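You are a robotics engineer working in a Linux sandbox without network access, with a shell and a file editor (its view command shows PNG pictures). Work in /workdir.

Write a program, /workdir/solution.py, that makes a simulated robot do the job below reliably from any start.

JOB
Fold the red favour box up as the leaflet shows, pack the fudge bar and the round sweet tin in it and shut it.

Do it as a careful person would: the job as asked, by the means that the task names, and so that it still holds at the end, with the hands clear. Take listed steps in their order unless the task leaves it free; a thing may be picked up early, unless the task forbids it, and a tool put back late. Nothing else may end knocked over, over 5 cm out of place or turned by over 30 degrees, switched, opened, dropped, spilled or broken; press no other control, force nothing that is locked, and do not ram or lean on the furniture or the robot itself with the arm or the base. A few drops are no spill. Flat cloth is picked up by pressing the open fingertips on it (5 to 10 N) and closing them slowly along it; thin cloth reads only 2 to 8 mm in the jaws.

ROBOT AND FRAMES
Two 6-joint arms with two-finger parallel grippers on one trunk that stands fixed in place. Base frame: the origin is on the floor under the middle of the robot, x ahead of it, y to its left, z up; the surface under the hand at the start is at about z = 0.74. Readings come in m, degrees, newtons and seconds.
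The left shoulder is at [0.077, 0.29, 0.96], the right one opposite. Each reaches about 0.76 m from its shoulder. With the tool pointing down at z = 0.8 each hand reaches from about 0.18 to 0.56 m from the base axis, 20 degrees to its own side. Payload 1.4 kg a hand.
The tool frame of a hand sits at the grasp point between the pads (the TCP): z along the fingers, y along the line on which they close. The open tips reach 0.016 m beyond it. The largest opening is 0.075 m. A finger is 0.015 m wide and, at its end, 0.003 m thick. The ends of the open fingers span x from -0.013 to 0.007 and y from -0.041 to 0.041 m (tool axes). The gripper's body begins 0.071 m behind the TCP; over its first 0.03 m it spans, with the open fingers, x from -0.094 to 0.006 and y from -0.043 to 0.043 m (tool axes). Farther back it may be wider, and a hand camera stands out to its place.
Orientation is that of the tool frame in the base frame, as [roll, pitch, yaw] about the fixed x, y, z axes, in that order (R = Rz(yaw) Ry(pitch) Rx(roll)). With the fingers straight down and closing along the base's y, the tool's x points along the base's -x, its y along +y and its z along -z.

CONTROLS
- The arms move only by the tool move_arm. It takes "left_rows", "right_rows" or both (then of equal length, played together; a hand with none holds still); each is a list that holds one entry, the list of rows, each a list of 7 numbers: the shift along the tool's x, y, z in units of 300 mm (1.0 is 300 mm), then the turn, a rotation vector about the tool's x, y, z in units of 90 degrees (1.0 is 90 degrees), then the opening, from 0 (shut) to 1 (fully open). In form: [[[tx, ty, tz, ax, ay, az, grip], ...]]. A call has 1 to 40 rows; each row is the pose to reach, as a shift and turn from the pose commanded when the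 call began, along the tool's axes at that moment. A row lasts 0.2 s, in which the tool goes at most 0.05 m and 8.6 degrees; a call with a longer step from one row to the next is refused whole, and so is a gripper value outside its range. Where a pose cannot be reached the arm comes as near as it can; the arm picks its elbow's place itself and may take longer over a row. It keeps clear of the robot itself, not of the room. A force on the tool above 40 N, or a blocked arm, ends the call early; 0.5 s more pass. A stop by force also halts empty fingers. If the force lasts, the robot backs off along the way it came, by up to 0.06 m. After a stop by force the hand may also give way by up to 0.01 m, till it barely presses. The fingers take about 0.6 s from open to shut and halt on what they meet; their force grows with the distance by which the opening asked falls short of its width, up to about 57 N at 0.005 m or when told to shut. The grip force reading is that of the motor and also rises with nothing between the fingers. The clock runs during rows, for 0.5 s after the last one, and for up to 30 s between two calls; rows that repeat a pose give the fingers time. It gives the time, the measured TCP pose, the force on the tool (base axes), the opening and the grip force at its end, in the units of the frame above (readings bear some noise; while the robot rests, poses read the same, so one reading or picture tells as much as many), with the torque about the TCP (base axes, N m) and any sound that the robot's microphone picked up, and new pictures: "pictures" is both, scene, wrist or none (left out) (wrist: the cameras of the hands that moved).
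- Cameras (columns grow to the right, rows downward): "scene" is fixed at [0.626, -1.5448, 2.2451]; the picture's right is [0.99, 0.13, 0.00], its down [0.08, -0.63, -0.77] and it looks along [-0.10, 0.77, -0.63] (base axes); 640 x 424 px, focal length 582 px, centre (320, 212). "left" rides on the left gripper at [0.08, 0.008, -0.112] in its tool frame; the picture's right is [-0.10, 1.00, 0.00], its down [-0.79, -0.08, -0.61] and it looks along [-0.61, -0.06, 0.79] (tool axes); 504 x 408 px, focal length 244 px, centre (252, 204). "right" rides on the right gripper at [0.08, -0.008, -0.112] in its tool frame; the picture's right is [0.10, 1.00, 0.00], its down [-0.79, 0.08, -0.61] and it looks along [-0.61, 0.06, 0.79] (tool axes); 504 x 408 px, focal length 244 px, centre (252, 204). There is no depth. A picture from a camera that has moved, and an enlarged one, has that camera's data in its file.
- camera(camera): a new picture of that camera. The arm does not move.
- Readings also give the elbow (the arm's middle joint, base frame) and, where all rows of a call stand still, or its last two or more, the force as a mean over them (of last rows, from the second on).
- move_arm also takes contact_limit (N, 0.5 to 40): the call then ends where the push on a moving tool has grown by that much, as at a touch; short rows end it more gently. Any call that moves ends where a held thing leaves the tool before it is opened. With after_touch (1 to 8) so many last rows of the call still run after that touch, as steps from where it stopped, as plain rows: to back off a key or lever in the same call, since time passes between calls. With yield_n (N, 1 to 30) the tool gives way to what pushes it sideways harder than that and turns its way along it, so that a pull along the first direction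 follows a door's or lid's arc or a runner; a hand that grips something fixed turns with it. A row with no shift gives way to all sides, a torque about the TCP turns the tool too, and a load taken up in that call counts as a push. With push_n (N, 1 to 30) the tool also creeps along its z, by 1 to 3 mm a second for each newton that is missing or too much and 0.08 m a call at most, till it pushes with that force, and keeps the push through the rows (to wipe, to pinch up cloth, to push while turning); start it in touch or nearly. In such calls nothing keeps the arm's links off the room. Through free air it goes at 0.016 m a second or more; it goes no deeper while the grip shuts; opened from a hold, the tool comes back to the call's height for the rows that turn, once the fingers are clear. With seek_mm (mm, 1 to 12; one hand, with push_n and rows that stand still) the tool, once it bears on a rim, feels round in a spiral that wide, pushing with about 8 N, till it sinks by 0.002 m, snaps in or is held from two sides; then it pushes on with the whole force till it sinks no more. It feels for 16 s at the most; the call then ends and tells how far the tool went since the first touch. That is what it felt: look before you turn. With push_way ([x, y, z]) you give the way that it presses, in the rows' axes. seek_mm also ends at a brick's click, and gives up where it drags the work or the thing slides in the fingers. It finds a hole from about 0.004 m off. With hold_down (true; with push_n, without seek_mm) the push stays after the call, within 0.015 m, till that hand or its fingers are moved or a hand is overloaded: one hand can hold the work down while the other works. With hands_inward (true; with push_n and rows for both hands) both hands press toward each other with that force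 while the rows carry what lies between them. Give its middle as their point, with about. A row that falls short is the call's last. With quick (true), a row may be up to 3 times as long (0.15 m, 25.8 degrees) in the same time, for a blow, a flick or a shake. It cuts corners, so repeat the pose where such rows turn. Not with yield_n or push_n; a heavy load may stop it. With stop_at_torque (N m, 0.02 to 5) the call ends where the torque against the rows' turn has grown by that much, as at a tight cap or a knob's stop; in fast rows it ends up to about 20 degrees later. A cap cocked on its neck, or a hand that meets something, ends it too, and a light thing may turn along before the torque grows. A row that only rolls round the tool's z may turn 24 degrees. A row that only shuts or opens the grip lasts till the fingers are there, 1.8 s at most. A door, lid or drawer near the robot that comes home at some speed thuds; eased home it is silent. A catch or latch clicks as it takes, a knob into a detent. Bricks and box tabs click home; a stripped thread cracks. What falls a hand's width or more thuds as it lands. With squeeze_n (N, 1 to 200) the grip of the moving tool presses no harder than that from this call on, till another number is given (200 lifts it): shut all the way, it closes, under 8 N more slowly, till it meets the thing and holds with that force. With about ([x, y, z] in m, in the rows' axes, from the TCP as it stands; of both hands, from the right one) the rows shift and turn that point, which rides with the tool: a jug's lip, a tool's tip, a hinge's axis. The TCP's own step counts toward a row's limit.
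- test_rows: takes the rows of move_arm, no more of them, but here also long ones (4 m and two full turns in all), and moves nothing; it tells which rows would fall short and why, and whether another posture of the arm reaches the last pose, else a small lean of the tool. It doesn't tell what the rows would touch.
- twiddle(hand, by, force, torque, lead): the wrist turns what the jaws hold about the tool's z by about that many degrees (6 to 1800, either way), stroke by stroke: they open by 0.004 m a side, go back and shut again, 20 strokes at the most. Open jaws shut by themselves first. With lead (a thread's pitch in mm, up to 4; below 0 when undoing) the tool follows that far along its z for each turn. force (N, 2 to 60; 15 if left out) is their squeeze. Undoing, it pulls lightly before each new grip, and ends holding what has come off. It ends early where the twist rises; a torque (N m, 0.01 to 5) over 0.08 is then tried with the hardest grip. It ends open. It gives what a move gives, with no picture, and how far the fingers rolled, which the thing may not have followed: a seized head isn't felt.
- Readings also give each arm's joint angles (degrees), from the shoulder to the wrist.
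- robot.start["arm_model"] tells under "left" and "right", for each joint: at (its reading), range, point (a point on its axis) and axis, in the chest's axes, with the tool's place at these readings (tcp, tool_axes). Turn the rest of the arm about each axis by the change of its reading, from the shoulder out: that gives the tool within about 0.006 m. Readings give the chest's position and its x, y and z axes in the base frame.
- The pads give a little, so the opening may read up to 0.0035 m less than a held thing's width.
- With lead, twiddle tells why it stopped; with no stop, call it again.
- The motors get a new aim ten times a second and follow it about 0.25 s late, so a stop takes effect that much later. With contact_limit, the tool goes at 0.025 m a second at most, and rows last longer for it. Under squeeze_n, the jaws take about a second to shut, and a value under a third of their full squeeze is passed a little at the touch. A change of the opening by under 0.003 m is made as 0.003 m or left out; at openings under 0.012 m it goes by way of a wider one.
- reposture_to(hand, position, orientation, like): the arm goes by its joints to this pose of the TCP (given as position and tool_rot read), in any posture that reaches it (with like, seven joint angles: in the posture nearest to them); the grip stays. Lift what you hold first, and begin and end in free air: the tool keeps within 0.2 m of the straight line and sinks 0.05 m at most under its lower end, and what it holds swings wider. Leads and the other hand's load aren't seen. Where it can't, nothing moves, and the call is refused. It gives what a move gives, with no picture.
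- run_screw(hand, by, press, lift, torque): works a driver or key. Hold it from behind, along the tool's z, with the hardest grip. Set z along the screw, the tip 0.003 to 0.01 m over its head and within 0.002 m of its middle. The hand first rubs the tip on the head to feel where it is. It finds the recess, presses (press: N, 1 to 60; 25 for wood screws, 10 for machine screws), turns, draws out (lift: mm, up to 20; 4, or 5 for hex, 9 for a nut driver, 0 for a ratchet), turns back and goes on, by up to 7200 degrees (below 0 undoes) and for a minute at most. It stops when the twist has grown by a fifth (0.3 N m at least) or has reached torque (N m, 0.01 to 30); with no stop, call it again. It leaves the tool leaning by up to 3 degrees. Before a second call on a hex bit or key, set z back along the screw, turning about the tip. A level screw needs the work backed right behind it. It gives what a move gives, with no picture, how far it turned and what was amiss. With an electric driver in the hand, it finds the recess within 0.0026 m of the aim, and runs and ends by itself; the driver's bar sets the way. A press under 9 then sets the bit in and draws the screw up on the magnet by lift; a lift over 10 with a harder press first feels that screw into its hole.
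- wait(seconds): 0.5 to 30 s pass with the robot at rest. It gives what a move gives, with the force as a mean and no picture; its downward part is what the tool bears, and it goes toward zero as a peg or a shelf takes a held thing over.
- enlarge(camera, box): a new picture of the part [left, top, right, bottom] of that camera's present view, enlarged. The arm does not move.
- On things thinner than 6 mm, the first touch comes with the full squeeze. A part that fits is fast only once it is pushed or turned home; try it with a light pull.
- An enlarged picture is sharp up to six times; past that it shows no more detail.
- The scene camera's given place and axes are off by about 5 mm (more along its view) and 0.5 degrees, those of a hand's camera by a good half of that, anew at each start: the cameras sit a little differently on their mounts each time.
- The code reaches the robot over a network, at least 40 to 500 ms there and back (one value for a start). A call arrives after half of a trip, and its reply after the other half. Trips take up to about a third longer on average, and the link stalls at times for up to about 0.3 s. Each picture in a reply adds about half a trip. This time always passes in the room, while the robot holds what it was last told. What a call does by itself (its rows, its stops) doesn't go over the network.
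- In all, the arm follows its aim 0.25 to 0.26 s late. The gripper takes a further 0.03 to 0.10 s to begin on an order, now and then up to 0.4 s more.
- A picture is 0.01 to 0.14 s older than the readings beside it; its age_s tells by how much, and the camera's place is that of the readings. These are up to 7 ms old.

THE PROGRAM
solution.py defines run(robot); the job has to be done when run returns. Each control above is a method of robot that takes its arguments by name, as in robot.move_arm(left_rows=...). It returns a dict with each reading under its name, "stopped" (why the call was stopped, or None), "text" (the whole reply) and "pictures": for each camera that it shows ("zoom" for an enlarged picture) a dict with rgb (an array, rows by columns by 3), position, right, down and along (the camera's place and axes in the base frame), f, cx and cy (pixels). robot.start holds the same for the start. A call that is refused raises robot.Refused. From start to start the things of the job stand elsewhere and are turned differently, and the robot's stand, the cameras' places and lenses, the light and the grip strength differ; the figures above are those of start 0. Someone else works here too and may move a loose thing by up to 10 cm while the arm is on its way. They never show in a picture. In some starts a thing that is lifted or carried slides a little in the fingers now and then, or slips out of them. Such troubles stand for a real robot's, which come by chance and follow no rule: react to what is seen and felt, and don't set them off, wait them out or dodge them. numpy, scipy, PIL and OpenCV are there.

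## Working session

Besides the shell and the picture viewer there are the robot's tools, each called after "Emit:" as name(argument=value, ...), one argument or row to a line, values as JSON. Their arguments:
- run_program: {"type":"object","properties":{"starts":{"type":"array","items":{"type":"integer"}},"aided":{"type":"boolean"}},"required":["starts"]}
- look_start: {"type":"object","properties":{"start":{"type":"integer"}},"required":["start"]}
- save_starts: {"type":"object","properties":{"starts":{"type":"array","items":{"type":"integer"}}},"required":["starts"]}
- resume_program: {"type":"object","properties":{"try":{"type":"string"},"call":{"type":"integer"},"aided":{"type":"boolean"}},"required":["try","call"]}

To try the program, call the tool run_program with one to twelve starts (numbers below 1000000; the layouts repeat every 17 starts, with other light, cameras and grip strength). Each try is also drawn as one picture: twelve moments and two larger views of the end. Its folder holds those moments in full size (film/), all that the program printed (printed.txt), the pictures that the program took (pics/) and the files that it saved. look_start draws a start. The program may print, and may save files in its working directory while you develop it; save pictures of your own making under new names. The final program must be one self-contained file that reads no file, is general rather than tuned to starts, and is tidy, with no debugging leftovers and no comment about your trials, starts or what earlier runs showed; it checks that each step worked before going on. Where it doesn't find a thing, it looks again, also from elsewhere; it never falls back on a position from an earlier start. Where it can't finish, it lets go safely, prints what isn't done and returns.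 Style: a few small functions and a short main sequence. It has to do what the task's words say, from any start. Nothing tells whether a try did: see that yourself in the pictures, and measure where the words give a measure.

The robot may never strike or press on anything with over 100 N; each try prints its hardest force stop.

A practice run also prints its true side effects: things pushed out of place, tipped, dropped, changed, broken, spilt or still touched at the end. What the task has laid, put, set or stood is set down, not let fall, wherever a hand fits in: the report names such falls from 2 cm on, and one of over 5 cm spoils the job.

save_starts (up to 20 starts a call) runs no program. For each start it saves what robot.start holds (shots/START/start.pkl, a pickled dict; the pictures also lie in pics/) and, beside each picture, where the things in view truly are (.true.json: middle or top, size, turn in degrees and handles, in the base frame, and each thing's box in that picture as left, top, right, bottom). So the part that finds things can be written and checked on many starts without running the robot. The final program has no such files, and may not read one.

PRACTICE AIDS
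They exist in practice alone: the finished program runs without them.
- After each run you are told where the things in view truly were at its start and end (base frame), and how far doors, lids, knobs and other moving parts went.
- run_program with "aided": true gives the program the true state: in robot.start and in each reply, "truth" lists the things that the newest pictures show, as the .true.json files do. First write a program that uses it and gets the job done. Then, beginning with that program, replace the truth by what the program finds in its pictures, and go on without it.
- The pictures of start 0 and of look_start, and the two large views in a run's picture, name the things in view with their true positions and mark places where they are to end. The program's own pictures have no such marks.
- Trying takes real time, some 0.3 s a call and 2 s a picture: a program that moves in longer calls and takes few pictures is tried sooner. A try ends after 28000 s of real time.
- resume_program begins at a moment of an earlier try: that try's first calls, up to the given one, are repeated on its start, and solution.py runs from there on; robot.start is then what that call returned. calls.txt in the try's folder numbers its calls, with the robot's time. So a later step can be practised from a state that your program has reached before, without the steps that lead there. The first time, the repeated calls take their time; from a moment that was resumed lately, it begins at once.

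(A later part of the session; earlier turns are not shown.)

Emit:
run_program(
  starts=[3,14],
  aided=true,
)

```text
start 3: the program ran to its end; ended at 436 s after 292 calls; force stops 0; side effects: favour front is still touched; favour right back ear is still touched; picture: runs/061_start3/film.png
truly, at the start (base frame, m): red favour box middle [0.285, -0.061, 0.741], turned -72.0 degrees; fudge bar middle [0.325, -0.537, 0.758], turned -53.0 degrees; red favour box inside top [0.289, -0.059, 0.743], turned -72.0 degrees; round sweet tin middle [0.414, -0.48, 0.759], turned -57.0 degrees; red favour box left outer wall middle [0.242, 0.074, 0.741], turned to 0.0 degrees (shut 90.0, open 0.0); red favour box front wall middle [0.191, -0.091, 0.741], turned to 0.0 degrees (shut 90.0, open 0.0); sweets parts board middle [0.367, -0.51, 0.744], turned -57.0 degrees; red favour box back wall middle [0.379, -0.03, 0.741], turned to -0.0 degrees (shut 90.0, open 0.0); red favour box left wall top middle [0.231, 0.108, 0.741], turned to 0.0 degrees (shut 90.0, open 0.0); red favour box left front ear middle [0.151, 0.038, 0.741], turned to -0.0 degrees (shut 90.0, open 0.0); red favour box left back ear middle [0.336, 0.098, 0.741], turned to 0.0 degrees (shut 90.0, open 0.0); red favour box left inner wall middle [0.22, 0.141, 0.741], turned to 0.0 degrees (shut 90.0, open 0.0); red favour box right inner wall middle [0.35, -0.262, 0.741], turned to 0.0 degrees (shut 90.0, open 0.0); red favour box right outer wall middle [0.329, -0.195, 0.741], turned to 0.0 degrees (shut 90.0, open 0.0); red favour box lid middle [0.472, 0.0, 0.741], turned to 0.0 degrees (shut 90.0, open 0.0); red favour box right wall top middle [0.34, -0.229, 0.741], turned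 to 0.0 degrees (shut 90.0, open 0.0)
truly, at the end (base frame, m): red favour box middle [0.382, -0.004, 0.741], turned -90.0 degrees; fudge bar middle [0.325, -0.537, 0.758], turned -53.0 degrees; red favour box inside top [0.386, -0.004, 0.743], turned -90.0 degrees; round sweet tin middle [0.414, -0.48, 0.759], turned -57.0 degrees; red favour box right back ear middle [0.457, -0.139, 0.772], turned to 9.5 degrees (shut 90.0, open 0.0); red favour box left front ear middle [0.346, 0.103, 0.773], turned to 86.8 degrees (shut 90.0, open 0.0); red favour box front wall middle [0.315, -0.003, 0.774], turned to 89.5 degrees (shut 90.0, open 0.0); red favour box right wall top middle [0.38, -0.181, 0.742], turned to 0.9 degrees (shut 90.0, open 0.0); red favour box right outer wall middle [0.381, -0.145, 0.742], turned to 0.1 degrees (shut 90.0, open 0.0); red favour box right inner wall middle [0.38, -0.216, 0.742], turned to -0.0 degrees (shut 90.0, open 0.0); red favour box right lid wing middle [0.507, -0.126, 0.858], turned to 0.9 degrees (shut 90.0, open 0.0); red favour box left outer wall middle [0.383, 0.137, 0.742], turned to 0.0 degrees (shut 90.0, open 0.0); red favour box left back ear middle [0.436, 0.103, 0.783], turned to 85.6 degrees (shut 90.0, open 0.0); red favour box left wall top middle [0.383, 0.173, 0.742], turned to 0.0 degrees (shut 90.0, open 0.0); red favour box right front ear middle [0.314, -0.138, 0.773], turned to -0.0 degrees (shut 90.0, open 0.0); red favour box back wall middle [0.463, -0.005, 0.771], turned to 63.0 degrees (shut 90.0, open 0.0)
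truly, parts that move: red favour box left outer wall turns from 90 (shut) to 0 (open) degrees: 0 at the start, 0 to 0.2 on the way, 0 at the end; red favour box front wall turns from 90 (shut) to 0 (open) degrees: 0 at the start, 0 to 133.9 on the way, 89.5 at the end; red favour box back wall turns from 90 (shut) to 0 (open) degrees: -0 at the start, -0.1 to 133.2 on the way, 63 at the end; red favour box left wall top turns from 90 (shut) to 0 (open) degrees: 0 at the start, -0.1 to 0.1 on the way, 0 at the end; red favour box left front ear turns from 90 (shut) to 0 (open) degrees: -0 at the start, -0.1 to 159.8 on the way, 86.8 at the end; red favour box left back ear turns from 90 (shut) to 0 (open) degrees: 0 at the start, 0 to 85.9 on the way, 85.6 at the end; red favour box left inner wall turns from 90 (shut) to 0 (open) degrees: 0 at the start, -0.1 to 0.1 on the way, 0.1 at the end; red favour box right inner wall turns from 90 (shut) to 0 (open) degrees: 0 at the start, 0 to 0 on the way, -0 at the end

start 14: the program ran to its end; ended at 586 s after 314 calls; force stops 0; side effects: favour front is still touched; favour right inner is still touched; picture: runs/061_start14/film.png
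truly, at the start (base frame, m): red favour box middle [0.358, 0.186, 0.741], turned -72.0 degrees; fudge bar middle [0.646, -0.065, 0.758], turned -151.0 degrees; red favour box inside top [0.362, 0.187, 0.743], turned -72.0 degrees; round sweet tin middle [0.691, -0.16, 0.759], turned -155.0 degrees; red favour box front wall middle [0.264, 0.155, 0.741], turned to 0.0 degrees (shut 90.0, open 0.0); red favour box left outer wall middle [0.314, 0.32, 0.741], turned to 0.0 degrees (shut 90.0, open 0.0); red favour box left front ear middle [0.223, 0.284, 0.741], turned to -0.0 degrees (shut 90.0, open 0.0); red favour box back wall middle [0.452, 0.216, 0.741], turned to -0.0 degrees (shut 90.0, open 0.0); red favour box left wall top middle [0.303, 0.354, 0.741], turned to 0.0 degrees (shut 90.0, open 0.0); red favour box left back ear middle [0.409, 0.344, 0.741], turned to 0.0 degrees (shut 90.0, open 0.0); red favour box left inner wall middle [0.292, 0.387, 0.741], turned to 0.0 degrees (shut 90.0, open 0.0); red favour box right outer wall middle [0.402, 0.052, 0.741], turned to 0.0 degrees (shut 90.0, open 0.0); red favour box right front ear middle [0.307, 0.027, 0.741], turned to -0.0 degrees (shut 90.0, open 0.0); red favour box right back ear middle [0.493, 0.088, 0.741], turned to 0.0 degrees (shut 90.0, open 0.0); red favour box right wall top middle [0.413, 0.017, 0.741], turned to 0.0 degrees (shut 90.0, open 0.0); red favour box lid middle [0.545, 0.247, 0.741], turned to 0.0 degrees (shut 90.0, open 0.0)
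truly, at the end (base frame, m): red favour box middle [0.337, 0.204, 0.741], turned -88.0 degrees; fudge bar middle [0.646, -0.065, 0.758], turned -151.0 degrees; red favour box inside top [0.341, 0.204, 0.743], turned -88.0 degrees; round sweet tin middle [0.691, -0.16, 0.759], turned -155.0 degrees; red favour box right inner wall middle [0.343, 0.017, 0.778], turned to 11.2 degrees (shut 90.0, open 0.0); red favour box left front ear middle [0.288, 0.31, 0.779], turned to 85.0 degrees (shut 90.0, open 0.0); red favour box front wall middle [0.263, 0.202, 0.773], turned to 76.0 degrees (shut 90.0, open 0.0); red favour box right wall top middle [0.343, 0.029, 0.745], turned to 59.7 degrees (shut 90.0, open 0.0); red favour box right outer wall middle [0.342, 0.063, 0.741], turned to -0.0 degrees (shut 90.0, open 0.0); red favour box right back ear middle [0.389, 0.099, 0.781], turned to 85.9 degrees (shut 90.0, open 0.0); red favour box right front ear middle [0.296, 0.096, 0.779], turned to 86.1 degrees (shut 90.0, open 0.0); red favour box left outer wall middle [0.332, 0.345, 0.742], turned to 0.8 degrees (shut 90.0, open 0.0); red favour box left back ear middle [0.382, 0.313, 0.781], turned to 84.8 degrees (shut 90.0, open 0.0); red favour box right lid wing middle [0.444, 0.086, 0.868], turned to 0.5 degrees (shut 90.0, open 0.0); red favour box left wall top middle [0.331, 0.381, 0.743], turned to 1.2 degrees (shut 90.0, open 0.0); red favour box back wall middle [0.414, 0.207, 0.772], turned to 70.9 degrees (shut 90.0, open 0.0)
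truly, parts that move: red favour box front wall turns from 90 (shut) to 0 (open) degrees: 0 at the start, 0 to 136 on the way, 76 at the end; red favour box left outer wall turns from 90 (shut) to 0 (open) degrees: 0 at the start, 0 to 4.8 on the way, 0.8 at the end; red favour box left front ear turns from 90 (shut) to 0 (open) degrees: -0 at the start, -2.1 to 141.2 on the way, 85 at the end; red favour box back wall turns from 90 (shut) to 0 (open) degrees: -0 at the start, -0.1 to 139.1 on the way, 70.9 at the end; red favour box left wall top turns from 90 (shut) to 0 (open) degrees: 0 at the start, 0 to 1.7 on the way, 1.2 at the end; red favour box left back ear turns from 90 (shut) to 0 (open) degrees: 0 at the start, -1.3 to 128.3 on the way, 84.8 at the end; red favour box left inner wall turns from 90 (shut) to 0 (open) degrees: 0 at the start, 0 to 1.4 on the way, 1.3 at the end; red favour box right outer wall turns from 90 (shut) to 0 (open) degrees: 0 at the start, 0 to 42.2 on the way, -0 at the end
```

```bash
cd /workdir/dev; for s in 3 14; do X='.+?' W=130 ./logs 061_start$s | grep -v LIMIT | awk '/Trying/{n++} n<3' | head -32; done
```

```text
== 061_start3
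MARK sur 45 t=60 [285 -61 -72]
MARK front 119 t=147 [338 37 -84] fw:74
! plan hold l 0:h464 1:h39
! 146 look overfold_front 0.70**  d -9 0 -1 bw:24/25
! 161 look fold_back_wall 0.69**  d -1 -1 0 bw:55/56 llw:-0/-31
MARK back 161 t=226 [349 24 -86] fw:77 bw:56 llw:-31
! 169 look hold 0.67**  d -1 -1 0 llw:-1/-31
! 181 look sweep 0.72**  d -1 -1 0 llw:-0/-31
! 185 look sweep 0.73**  d 0 -1 0 bw:51/52 lbe:86/86 llw:-1/-31
! 195 look sweep 0.76  d -1 0 0 fw:82/82 lfe:88/87 llw:-0/-31
! 200 look hold 0.73**  d -1 0 0 fw:77/77 llw:-0/-31
! 204 look hold 0.73  d -1 -1 0 llw:-0/-31
Trying again: the box has moved.
! 218 look attempt 0.72  d -1 -1 0 fw:77/77 bw:60/60 lfe:88/87 lbe:86/86 llw:-1/-31
! 222 look hold 0.73  d -1 -1 0 llw:-1/-31
! 226 look hold 0.78  d -1 -1 0 llw:-0/-31
! 232 look sweep 0.78  d -1 -1 0 rbe:1/11
Trying again: the box has moved.
! 240 look attempt 0.75  d -1 -1 0 fw:77/77 bw:63/64 lfe:87/87 lbe:86/86 llw:-1/-31
! 244 look hold 0.75  d -1 -1 0 llw:-1/-31
! 248 look hold 0.73  d -1 -1 0 llw:-0/-31
! 254 look sweep 0.77  d -1 -1 0 rbe:1/12
== 061_start14
! 43 sight sweet 1.17 MISSED
MARK sur 47 t=75 [358 186 -72]
MARK front 92 t=147 [364 180 -86] fw:75
MARK back 128 t=227 [343 183 -80] fw:76 bw:62 l:6 rfe:-2
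MARK ears 189 t=352 [358 183 -87] fw:82 bw:61 l:6 rfe:86 rbe:86 lfe:85 lbe:85
Trying again: the tabs of the right inner wall have not clicked home.
! 235 look attempt 0.86  d 0 0 0 fw:80/80 bw:79/78 rfe:86/86 rbe:85/86 row:22/22 rwt:25/72 riw:64/12 lfe:83/85 lbe:83/85
! 243 look hold 0.82  d 0 1 0 riw:19/12
! 256 look raise_flap 0.81  d 0 1 1 row:24/-0 rwt:4/59 riw:2/11
Trying again: the right outer wall is not folded far enough.
! 264 look attempt 0.81  d 1 1 1 fw:73/74 bw:74/72 rfe:86/86 rbe:85/86 row:12/12 rwt:46/56 riw:18/8 lfe:84/85 lbe:83/85
! 285 look raise_flap 0.79  d 1 1 0 row:23/-0 rwt:4/61 riw:3/12
```

```bash
cd /workdir; ls dev dev/src; wc dev/src/*.py
```

```text
dev:
base.py
bw.py
dbg.py
dry.py
ed.py
exp.py
go.py
harness.py
last.sh
lay.py
ld.py
logs
map.py
mapshow.py
old
ov.py
pc.py
pl.py
py
rect.py
rm.py
rooms.pkl
sim.py
src
t.py
t2.py
tr.py
tun.py
two
util.py
v1.py
vt.py

dev/src:
a_geom.py
b_vision.py
c_motion.py
d_room.py
e_rig.py
f_handling.py
g_folding.py
h_main.py
  240  1431  9966 dev/src/a_geom.py
  280  1819 14730 dev/src/b_vision.py
  282  1536 13627 dev/src/c_motion.py
  135   950  7533 dev/src/d_room.py
  184   991  8780 dev/src/e_rig.py
  214  1417 10819 dev/src/f_handling.py
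  340  2111 16127 dev/src/g_folding.py
  119   537  4706 dev/src/h_main.py
 1794 10792 86288 total
```

```bash
cd /workdir/dev; cat src/a_geom.py src/c_motion.py
```

```text
"""Fold the red favour box as its leaflet shows, pack the fudge and the tin, and shut it.

Lengths are in metres and angles in degrees. Poses are 4 x 4 matrices. The box frame lies in the
middle of the floor panel, with x to the box's right, y toward the lid and z up.
"""
import re
from contextlib import suppress
from itertools import product
from typing import NamedTuple

import cv2
import numpy as np
from numpy.linalg import inv, norm
from scipy import ndimage
from scipy.spatial.distance import cdist
from scipy.spatial.transform import Rotation

TABLE = 0.74
CARD = 0.0028
TIP = 0.016
JAWS = 0.075
X, Y, Z = np.eye(3)
RANDOM = np.random.default_rng(0)


class Failed(Exception):
    """A step did not work."""


# ---------------------------------------------------------------- poses

def sin(angle):
    return np.sin(np.radians(angle))


def cos(angle):
    return np.cos(np.radians(angle))


def bearing(y, x):
    return np.degrees(np.arctan2(y, x))


def mm(*lengths):
    return np.array(lengths) / 1000


def unit(v):
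    return v / (norm(v, axis=-1, keepdims=True) + 1e-12)


def pose(place=(0, 0, 0), turn=(0, 0, 0)):
    """The pose, or array of poses, with this place and this rotation vector."""
    T = np.zeros((*np.broadcast(place, turn).shape[:-1], 4, 4)) + np.eye(4)
    if np.any(turn):
        T[..., :3, :3] = Rotation.from_rotvec(np.radians(turn)).as_matrix()
    T[..., :3, 3] = place
    return T


def spin(axis, angle):
    """The pose, or array of poses, that turns about this axis."""
    K = np.zeros((4, 4))
    K[:3, :3] = [(0, -axis[2], axis[1]), (axis[2], 0, -axis[0]), (-axis[1], axis[0], 0)]
    return np.eye(4) + np.multiply.outer(sin(angle), K) + np.multiply.outer(1 - cos(angle), K @ K)


def on_table(x, y, yaw):
    """The box's pose, or an array of poses, with its floor on the table."""
    return pose(np.stack([x, y, 0 * x + TABLE + CARD / 2], -1)) @ spin(Z, yaw)


def turn_of(T):
    return Rotation.from_matrix(T[:3, :3]).as_rotvec(degrees=True)


def apply(T, points):
    """Carry a point, or an array of points, by a pose or by each of an array of poses."""
    shift = T[..., :3, 3] if np.ndim(points) == 1 else T[..., None, :3, 3]
    return np.asarray(points) @ np.swapaxes(T[..., :3, :3], -1, -2) + shift


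def blend(A, B, share):
    T = A @ pose(turn=share * turn_of(inv(A) @ B))
    T[:3, 3] += share * (B - A)[:3, 3]
    return T


def hand_at(place, along, camera, point=(0, 0, TIP)):
    """The tool pose that has `point` at `place`, the fingers `along` and the camera on that side."""
    z = unit(np.array(along, float))
    y = unit(np.cross(z, camera))
    T = np.eye(4)
    T[:3, :3] = np.stack([np.cross(y, z), y, z], 1)
    T[:3, 3] = place - T[:3, :3] @ point
    return T


# ---------------------------------------------------------------- the arms' geometry

LINK_SHIFTS = [pose((x, 0, z)) for x, z in ((0, 0), (0.02, 0), (0, 0.264), (-0.06, 0.245), (0, 0.074), (0, 0))]
LINK_AXES = np.array([Z, Y, Y, Y, X, Z])
WRIST = np.array([-0.044, 0, -0.1663])
MASSES = np.array([0, 1.47, 0.98, 0.47, 0.4, 0.7])
CENTRES = np.array([(0, 0, 0), (0, 0, 0.132), (-0.054, 0, 0.122), (0.05, 0, 0.06), (0, 0, 0), (0, 0, 0.07)])
LOWEST = np.array([-140, -85, 20, -87, -87, -117])
HIGHEST = np.array([140, 115, 173, 87, 87, 117])
FOOT = {"left": np.array([0.06, 0.3, 0.96]), "right": np.array([0.06, -0.3, 0.96])}


def link_poses(hand, joints):
    """The poses of the six joints and of the tool."""
    poses = [pose(FOOT[hand])]
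    for shift, axis, angle in zip(LINK_SHIFTS, LINK_AXES, np.moveaxis(joints, -1, 0)):
        poses.append(poses[-1] @ shift @ spin(axis, angle))
    return np.stack(poses[1:] + [poses[-1] @ pose(-WRIST)], -3)


def joint_torques(links, point, force):
    """What a force on this point does about each joint."""
    axes = (links[..., :6, :3, :3] @ LINK_AXES[..., None])[..., 0]
    return (np.cross(point[..., None, :] - links[..., :6, :3, 3], force) * axes).sum(-1)


def joints_for(hand, T):
    """The joint angles that put the tool at T; out of reach the arm is left stretched."""
    x, y, z = np.moveaxis(apply(T, WRIST) - FOOT[hand], -1, 0)
    swing = bearing(y, x)
    R = spin(Z, -swing) @ T
    pitch = (bearing(R[..., 0, 2], R[..., 2, 2]) + 30) % 360 - 30
    lean, roll = bearing(-R[..., 1, 2], np.hypot(R[..., 1, 0], R[..., 1, 1])), bearing(R[..., 1, 0], R[..., 1, 1])
    out, up = np.hypot(x, y) - 0.02 - 0.074 * sin(pitch), z - 0.074 * cos(pitch)
    upper, fore = 0.264, np.hypot(0.06, 0.245)
    bend = np.degrees(np.arccos(np.clip((out**2 + up**2 - upper**2 - fore**2) / (2 * upper * fore), -1, 1)))
    shoulder = bearing(out, up) - bearing(fore * sin(bend), upper + fore * cos(bend))
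    elbow = bend + bearing(0.06, 0.245)
    return np.stack([swing, shoulder, elbow, pitch - shoulder - elbow, lean, roll], -1)


def pose_in_range(hand, joints):
    """The tool's pose at these joint angles, leant back as far as their ranges demand."""
    T = link_poses(hand, joints)[-1]
    for _ in range(5):
        near = link_poses(hand, joints_for(hand, T).clip(LOWEST, HIGHEST))[-1]
        if np.allclose(near, T):
            break
        T[:3, :3] = blend(T, near, 0.5)[:3, :3]
    return near


def true_links(hand, joints, errors):
    """Where the links are at these motor angles, given the errors of the foot, the joints and their sag."""
    links = link_poses(hand, joints)
    centres = (links[..., :6, :3, :3] @ CENTRES[..., None])[..., 0] + links[..., :6, :3, 3]
    load = MASSES @ np.tril(joint_torques(links[..., None, :, :, :], centres, -9.81 * Z))
    links = link_poses(hand, joints + errors[..., 6:12] + errors[..., 12:18] * load)
    return pose(FOOT[hand] + errors[..., :3], errors[..., 3:6])[..., None, :, :] @ pose(-FOOT[hand]) @ links


def hull_balls():
    """Balls that cover an arm: the link of each, how it moves with the jaws, its centre and its radius."""
    rods = [(1, 0, (0, 0, 150, 42), (0, 0, 264, 42)), (2, 0, (-60, 0, 40, 38), (-60, 0, 245, 38)),
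            (3, 0, (-45, 0, 10, 34), (-60, 0, 74, 34)), (4, 0, (0, 0, -10, 33), (0, 0, 55, 33)),
            (6, 0, (0, 0, -112, 13), (60, 0, -112, 13)), (6, 0, (85, -4, -120, 26), (85, 4, -120, 26))]
    rods += [(6, 0, (x, -29, -86, 16), (x, 29, -86, 16)) for x in (-8, -44, -80)]
    finger = [((3.5, 1, 9, 2.3), (3, 3, -10, 3.3)), ((-7, 1, 10, 2.3), (-25, 3, -10, 3.3)),
              ((2, 4, -16, 4), (-3, 10, -45, 9)), ((-30, 4, -16, 4), (-55, 10, -47, 9)),
              ((-9, 3, -10, 3.3), (-28, 10, -45, 9)), ((-4, 10, -60, 10), (-85, 10, -60, 10))]
    rods += [(6, side, *np.multiply(ends, (1, side, 1, 1))) for side in (1, -1) for ends in finger]
    balls = np.array([(link, side, *ball / 1000) for link, side, a, b in rods
                      for ball in np.linspace(a, b, 2 + int(1.1 * norm(np.subtract(a, b)) / (a[3] + b[3])))])
    return balls[:, 0].astype(int), balls[:, 1], balls[:, 2:5], balls[:, 5]


BALL_LINK, BALL_SIDE, BALL_CENTRE, BALL_RADIUS = hull_balls()
BALL_BERTH = np.where(BALL_LINK < 4, 0.024, 0.009)
BALL_MARGIN = np.where(BALL_SIDE, 0.2 * norm(BALL_CENTRE - TIP * Z, axis=1) - 0.001, 0.02).clip(max=0.02)


def hull(links, width):
    links = links[..., BALL_LINK, :3, :]
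    return (links[..., :3] @ (BALL_CENTRE + np.outer(BALL_SIDE * width / 2, Y))[..., None])[..., 0] + links[..., 3]


# ---------------------------------------------------------------- the box's geometry

class Panel(NamedTuple):
    parent: str
    hinge: np.ndarray
    outline: np.ndarray


def cut_panel(parent, at, outward, outline):
    """A panel of the flat blank (mm). Its hinge frame has x along the crease and y out over the panel."""
    y = np.array([*outward, 0.0])
    hinge = pose(mm(*at, 0))
    hinge[:3, :2] = np.stack([np.cross(y, Z), y], 1)
    corners = cv2.convexHull(np.float32(outline))[:, 0] / 1000
    return Panel(parent, hinge, np.c_[corners, np.zeros(len(corners))])


def cut_blank():
    def across(*half):
        return [(side * x, y) for x, y in half for side in (1, -1)]

    panels = {
        "floor": cut_panel(None, (0, 0), (0, 1), across((108.2, -66.5), (108.2, 66.5))),
        "front wall": cut_panel("floor", (0, -66.5), (0, -1), across((106.3, -66.5), (106.3, -131.4))),
        "back wall": cut_panel("floor", (0, 66.5), (0, 1), across((106.3, 66.5), (106.3, 131.4))),
        "lid": cut_panel("back wall", (0, 131.4), (0, 1), across((97.3, 131.4), (97.3, 260.7))),
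        "tuck flap": cut_panel("lid", (0, 260.7), (0, 1), across(
            (92.5, 260.7), (92.5, 298), (89.6, 309), (81.5, 317), (70.5, 320))),
    }
    ear = [(105, 70), (163.5, 70), (167.4, 74), (167.4, 113), (142.6, 126.7), (105, 129.2)]
    wing = [(97, 134.5), (107, 136.2), (115, 140), (124, 146.6), (136, 160.2), (153, 188.6), (153, 235), (97, 254.6)]
    for side, sign in (("right", 1), ("left", -1)):
        for name, parent, at, outline in (
                ("front ear", "front wall", (105, -66.5), [(x, -y) for x, y in ear]),
                ("back ear", "back wall", (105, 66.5), ear),
                ("outer wall", "floor", (108.2, 0), [(108.2, 68), (173.3, 68), (173.3, -68), (108.2, -68)]),
                ("wall top", f"{side} outer wall", (173.3, 0), [(173.3, 63.7), (180.2, 63.7), (180.2, -63.7), (173.3, -63.7)]),
                ("inner wall", f"{side} wall top", (180.2, 0), [(180.2, 63.7), (243.5, 60.6), (243.5, -60.6), (180.2, -63.7)]),
                ("lid wing", "lid", (97, 131.4), wing)):
            panels[f"{side} {name}"] = cut_panel(parent, (sign * at[0], at[1]), (sign, 0), np.array(outline) * (sign, 1))
    return panels


PANELS = cut_blank()
CREASES = list(PANELS)[1:]


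def panel_poses(floor, angles):
    """For each panel, the pose that carries it from the flat blank to where it is."""
    poses = {"floor": floor}
    for name, angle in zip(CREASES, angles):
        parent, hinge, _ = PANELS[name]
        poses[name] = poses[parent] @ hinge @ spin(X, angle) @ inv(hinge)
    return poses


# ---------------------------------------------------------------- moving the arms

STIFFNESS = np.array([400, 400, 400, 22, 15, 15])
SLACK = np.array([0.05, 0.25, 0.2, 0.5, 0.55, 0.5])
JOINT_MARGIN = np.array([20, 20, 20, 20, 35, 15])
IMPOSSIBLE = 1e4
ATTITUDES = np.array([spin(Z, side) @ spin(Y, 180 - tilt) @ spin(Z, roll + side) for tilt in range(0, 100, 12)
                      for side in np.arange(0, 360, 360 / max(1, round(30 * sin(tilt)))) for roll in range(0, 360, 20)])


class Step(NamedTuple):
    """A pose for the tool, or several to choose from, with the force that a point of the tool is to exert there."""

    pose: np.ndarray
    jaws: float = 0
    force: np.ndarray = np.zeros(3)
    point: np.ndarray = TIP * Z
    panels: dict = None
    touching: bool = False
    holding: bool = False


def tips_at(place, attitudes=ATTITUDES):
    """Tool poses that have the fingertips' middle at this place."""
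    return pose(place) @ attitudes @ pose(-TIP * Z)


def closing_along(axis, tolerance=0):
    """The attitudes in which the jaws close along this axis."""
    if tolerance:
        return ATTITUDES[abs(ATTITUDES[:, :3, 1] @ axis) > cos(tolerance)]
    along = np.cross(axis, Z + 0.01 * X)
    return np.concatenate([hand_at((0, 0, 0), along, np.cross(way, along), (0, 0, 0)) @ spin(Y, np.arange(0, 360, 4))
                           for way in (axis, -axis)])


def in_short_steps(start, goals):
    """These poses and jaw widths, with more put in where one row could not go so far."""
    steps = []
    for T, width in goals:
        parts = 1 + int(max(norm((T - start)[:3, 3]) / 0.048, norm(turn_of(inv(start) @ T)) / 8.3))
        steps += [(blend(start, T, (i + 1) / parts), width) for i in range(parts)]
        start = T
    return steps


def distance_to_panel(name, T, points):
    points = apply(inv(T), points)
    return np.hypot(beside(name, points).clip(0), points[:, 2]) - CARD / 2


class Arm:
    """One arm. It takes true tool poses and allows for its errors, its joints' friction and their softness."""

    def __init__(self, rig, hand):
        self.rig, self.hand = rig, hand
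        self.side = 1 if hand == "right" else -1
        self.jaws, self.has_box, self.load, self.grasp = self.width, False, None, None
        self.restart()

    def restart(self):
        self.command, self.aim = self.reading(), self.joints
        self.slack, self.preload = np.zeros(6), np.zeros(6)

    def synchronise(self):
        """Tell the robot the present pose outright, so that rows count from a known command."""
        self.command = self.reading()
        with suppress(Failed):
            self.rig.call("reposture_to", hand=self.hand, position=self.command[:3, 3].tolist(),
                          orientation=list(self.rig.readings[self.hand + "_tool_rot"]))

    def reading(self):
        readings = self.rig.readings
        turn = Rotation.from_euler("xyz", readings[self.hand + "_tool_rot"], degrees=True)
        return pose(readings[self.hand + "_position"], turn.as_rotvec(degrees=True))

    @property
    def other(self):
        return self.rig.right if self is self.rig.left else self.rig.left

    @property
    def width(self):
        return self.rig.readings[self.hand + "_gripper_width"]

    @property
    def joints(self):
        return joints_for(self.hand, self.reading())

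    def links(self, joints):
        return self.rig.tracker.links(self.hand, joints)

    @property
    def tool(self):
        return self.links(self.joints)[-1]

    @property
    def goal(self):
        return self.links(self.aim)[-1]

    def solve(self, T, rounds=4):
        """The motor angles at which the tool is truly at T."""
        joints = joints_for(self.hand, T)
        for _ in range(rounds):
            offset = inv(self.links(joints)[..., -1, :, :]) @ link_poses(self.hand, joints)[..., -1, :, :]
            joints = joints_for(self.hand, T @ offset)
        return joints

    def move(self, *steps, pace=0.02, **options):
        """Go through these steps in straight lines."""
        rows, before = [], self.goal
        for step in steps:
            start, end = self.solve(np.array([before, step.pose]))
            preload = np.degrees(joint_torques(link_poses(self.hand, end), apply(step.pose, step.point), step.force) / STIFFNESS)
            way = max(norm((step.pose - before)[:3, 3]), 0.003 * abs(end - start).max())
            for share in np.linspace(0, 1, 2 + int(way / pace))[1:]:
                rows.append((self.solve(blend(before, step.pose, share)), self.preload + share * (preload - self.preload),
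                             self.jaws + share * (step.jaws - self.jaws)))
            before, self.preload, self.jaws = step.pose, preload, step.jaws
        self.follow(rows, **options)

    def grip_lightly(self, step, force):
        """Close the jaws with this force, and wait till they have come to rest."""
        self.move(step, squeeze_n=force)
        for _ in range(8):
            before = self.width
            self.move(step, step)
            if before - self.width < 0.001:
                break

    def trim(self):
        """Make up for what the joints fell short of their aim."""
        miss = self.aim - self.joints
        self.preload = self.preload + miss
        self.slack = np.clip(self.slack + 2 * miss, -SLACK, SLACK)
        self.follow([(self.aim, self.preload, self.jaws)])

    def follow(self, rows, **options):
        """Run rows of joint angles, joint preload and jaw width."""
        steps = []
        for joints, preload, width in rows:
            self.slack, self.aim = np.clip(self.slack + 4 * (joints - self.aim), -SLACK, SLACK), joints
            steps.append((pose_in_range(self.hand, joints + self.slack + preload), width))
        while steps:
            steps = in_short_steps(self.command, steps)
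            rows = [np.r_[D[:3, 3] / 0.3, turn_of(D) / 90, np.clip(width / JAWS, 0, 1)].tolist()
                    for T, width in steps[:40] for D in [inv(self.command) @ T]]
            reply = self.rig.call("move_arm", **{self.hand + "_rows": [rows]}, **options)
            lost = re.search(r"row (\d+).*left the tool", reply["text"])
            short = re.search(r"row (\d+).*short by ([\d.]+) m", reply["text"])
            if short:
                self.synchronise()
            if self.load and (lost or abs(self.width - SIZES[self.load][1]) > 0.007):
                self.lose_load()
            if lost:
                self.command, steps = self.reading(), steps[min(int(lost[1]), len(steps) - 1):]
            elif short and float(short[2]) < 0.03:
                steps = steps[int(short[1]):]
            elif short or reply["stopped"]:
                self.restart()
                raise Failed(f"the {self.hand} hand was stopped on its way")
            else:
                self.command, steps = steps[len(rows) - 1][0], steps[len(rows):]

    def lose_load(self):
        name, self.load = self.load, None
        self.restart()
        self.rig.room.things[name] = pose((*self.tool[:2, 3], TABLE + SIZES[name][2]))
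        raise Failed(f"the {name} is not in the hand")

    def gaps(self, links, width, panels):
        """How far each ball of this arm is from the card, and from the other arm and the room."""
        big = BALL_RADIUS > 0.005
        others = hull(self.other.links(self.other.joints), self.other.width)[big]
        balls = hull(links, self.width if self.load else width).reshape(-1, 3)
        card = [distance_to_panel(name, T, balls) for name, T in (panels or self.rig.panels()).items()]
        berth = np.resize(0.03 - BALL_MARGIN, len(balls))
        hard = [(cdist(balls, others) - (BALL_RADIUS + BALL_BERTH)[big]).min(1) - np.resize(BALL_BERTH, len(balls)),
                balls[:, 2] - TABLE, self.rig.room.gap(balls, berth) - berth]
        return np.reshape([np.min(card, 0), np.min(hard, 0)], (2, -1, len(BALL_RADIUS))) - BALL_RADIUS

    def strain(self, step):
        """The joint angles for each pose of a step, and its costs: in the joints, near card and near hard things."""
        poses = (pose(-0.003 * unit(step.force) * (not step.holding)) @ step.pose).reshape(-1, 4, 4)
        joints = joints_for(self.hand, poses)
        links = link_poses(self.hand, joints)
        give = np.degrees(joint_torques(links, apply(poses, step.point), step.force) / STIFFNESS)
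        motors = self.solve(poses, 1) + give
        play = (np.minimum(motors - LOWEST, HIGHEST - motors) / JOINT_MARGIN).min(1)
        costs = np.zeros((3, len(joints)))
        costs[0] = np.where(play > 0, 60 * (1 - play).clip(0)**4 + (give**2).sum(1) / 30, IMPOSSIBLE)
        gaps = self.gaps(links[play > 0], max(step.jaws, CARD), step.panels)
        gaps[0] += step.touching * abs(BALL_SIDE) * BALL_MARGIN
        costs[1:, play > 0] = [[30], [300]] * ((BALL_MARGIN - gaps) / (BALL_MARGIN + 0.002)).max(2).clip(0)**4
        costs[1, play > 0] += 600 * (gaps[0].min(1) < -0.002)
        return joints, costs

    def plan(self, *steps):
        """These steps with one pose of each, chosen so that the arm is at ease all the way and turns little."""
        total, before, trail = np.zeros(1), self.aim[None], []
        for step in steps:
            joints, costs = self.strain(step)
            good = np.flatnonzero(costs.sum(0) < IMPOSSIBLE)
            turn = cdist(joints[good], before, "sqeuclidean") / (25 if trail else 150)**2
            ways = total + turn + turn**2 / 2
            if step.holding and trail:
                ways[good[:, None] != trail[-1][1]] = np.inf
            total, before = ways.min(1) + costs.sum(0)[good], joints[good]
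            if not (total < IMPOSSIBLE).any():
                raise Failed(f"the {self.hand} hand cannot reach its work")
            trail.append((step, good, ways.argmin(1)))
        best, chosen = total.argmin(), []
        for step, good, source in reversed(trail):
            chosen.insert(0, step._replace(pose=step.pose.reshape(-1, 4, 4)[good[best]]))
            best = source[best]
        return chosen

    def clearance(self, joints, width):
        """How far each ball, swollen at the fingertips by a load, is from anything at each of these motor angles."""
        return self.gaps(self.links(joints), width, None).min(0) - 0.025 * bool(self.load) * (BALL_RADIUS < 0.003)

    def sweep_of(self, joints, turns):
        """How far the fastest part of the arm goes for these turns of its joints."""
        a, b = (hull(link_poses(self.hand, joints + share * turns), 0) for share in (0, 0.01))
        return 100 * norm(b - a, axis=-1).max(-1)

    def line(self, a, b, spacing):
        return np.linspace(a, b, 2 + int(self.sweep_of((a + b) / 2, b - a) / spacing))[1:]

    def escape(self, joints, width):
        """Small steps that lead from these motor angles away from everything near."""
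        way, turn = [joints], np.zeros(6)
        while len(way) < 16:
            turns = turn + RANDOM.normal(0, (0.3, 0.5, 0.7, 1.2, 1.2, 2), (80, 6))
            turns *= 0.008 / self.sweep_of(way[-1], turns)[:, None]
            options = np.r_[way[-1:], np.clip(way[-1] + turns, LOWEST, HIGHEST)]
            room = self.clearance(options, width)
            best = np.exp(-room / 0.006).sum(1).argmin()
            if best == 0 or room[0].min() > 0.03:
                break
            turn = options[best] - way[-1]
            way.append(options[best])
        return way

    def route(self, a, b, width):
        """A short way through free air between two sets of motor angles."""
        least = min(0.025, self.clearance(np.array([a, b]), width).min() - 0.003)

        def near(joints):
            shift = RANDOM.normal((0, 0, 0.06), 0.07)
            return np.clip(joints_for(self.hand, pose(shift) @ link_poses(self.hand, joints)[-1]), LOWEST, HIGHEST)

        def through(stops, spacing):
            return np.concatenate([self.line(*ends, spacing) for ends in zip([a, *stops], [*stops, b])])

        for count in (1, 60, 600):
            ways = [[]] + [[near(a + RANDOM.random(6) * (b - a))] for _ in range(count)]
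            ways += [[near(a), near(b)] for _ in range(count)]
            for stops in sorted(ways[:1] if count == 1 else ways, key=lambda stops: len(through(stops, 0.02))):
                if all(self.clearance(through(stops, spacing), width).min() > least for spacing in (0.08, 0.015)):
                    return through(stops, 0.04)
        raise Failed(f"there is no free way for the {self.hand} hand")

    def travel(self, step):
        """Go to a step's pose through free air."""
        end = self.solve(step.pose).clip(LOWEST, HIGHEST)
        if norm((self.links(end)[-1] - step.pose)[:3, 3]) > 0.012:
            raise Failed(f"the {self.hand} hand cannot reach its place")
        room = self.clearance(np.r_[[self.aim], self.line(self.aim, end, 0.01)], max(self.jaws, step.jaws))
        direct = (room > np.minimum(room[0], room[-1]).clip(0.008, 0.028) - 0.003).all()
        leave, arrive = ([self.aim], [end]) if direct else (self.escape(self.aim, self.jaws), self.escape(end, step.jaws))
        way = [(joints, self.jaws) for joints in leave[::-2][::-1]]
        way += [(joints, step.jaws) for joints in [*self.route(leave[-1], arrive[-1], step.jaws), *arrive[::-2], end]]
        self.jaws, self.preload = step.jaws, np.zeros(6)
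        self.follow([(joints, self.preload, width) for joints, width in way])

    def begin(self, *steps):
        """Plan these steps, travel to the first and return the others."""
        first, *others = self.plan(*steps)
        self.travel(first)
        return others
```

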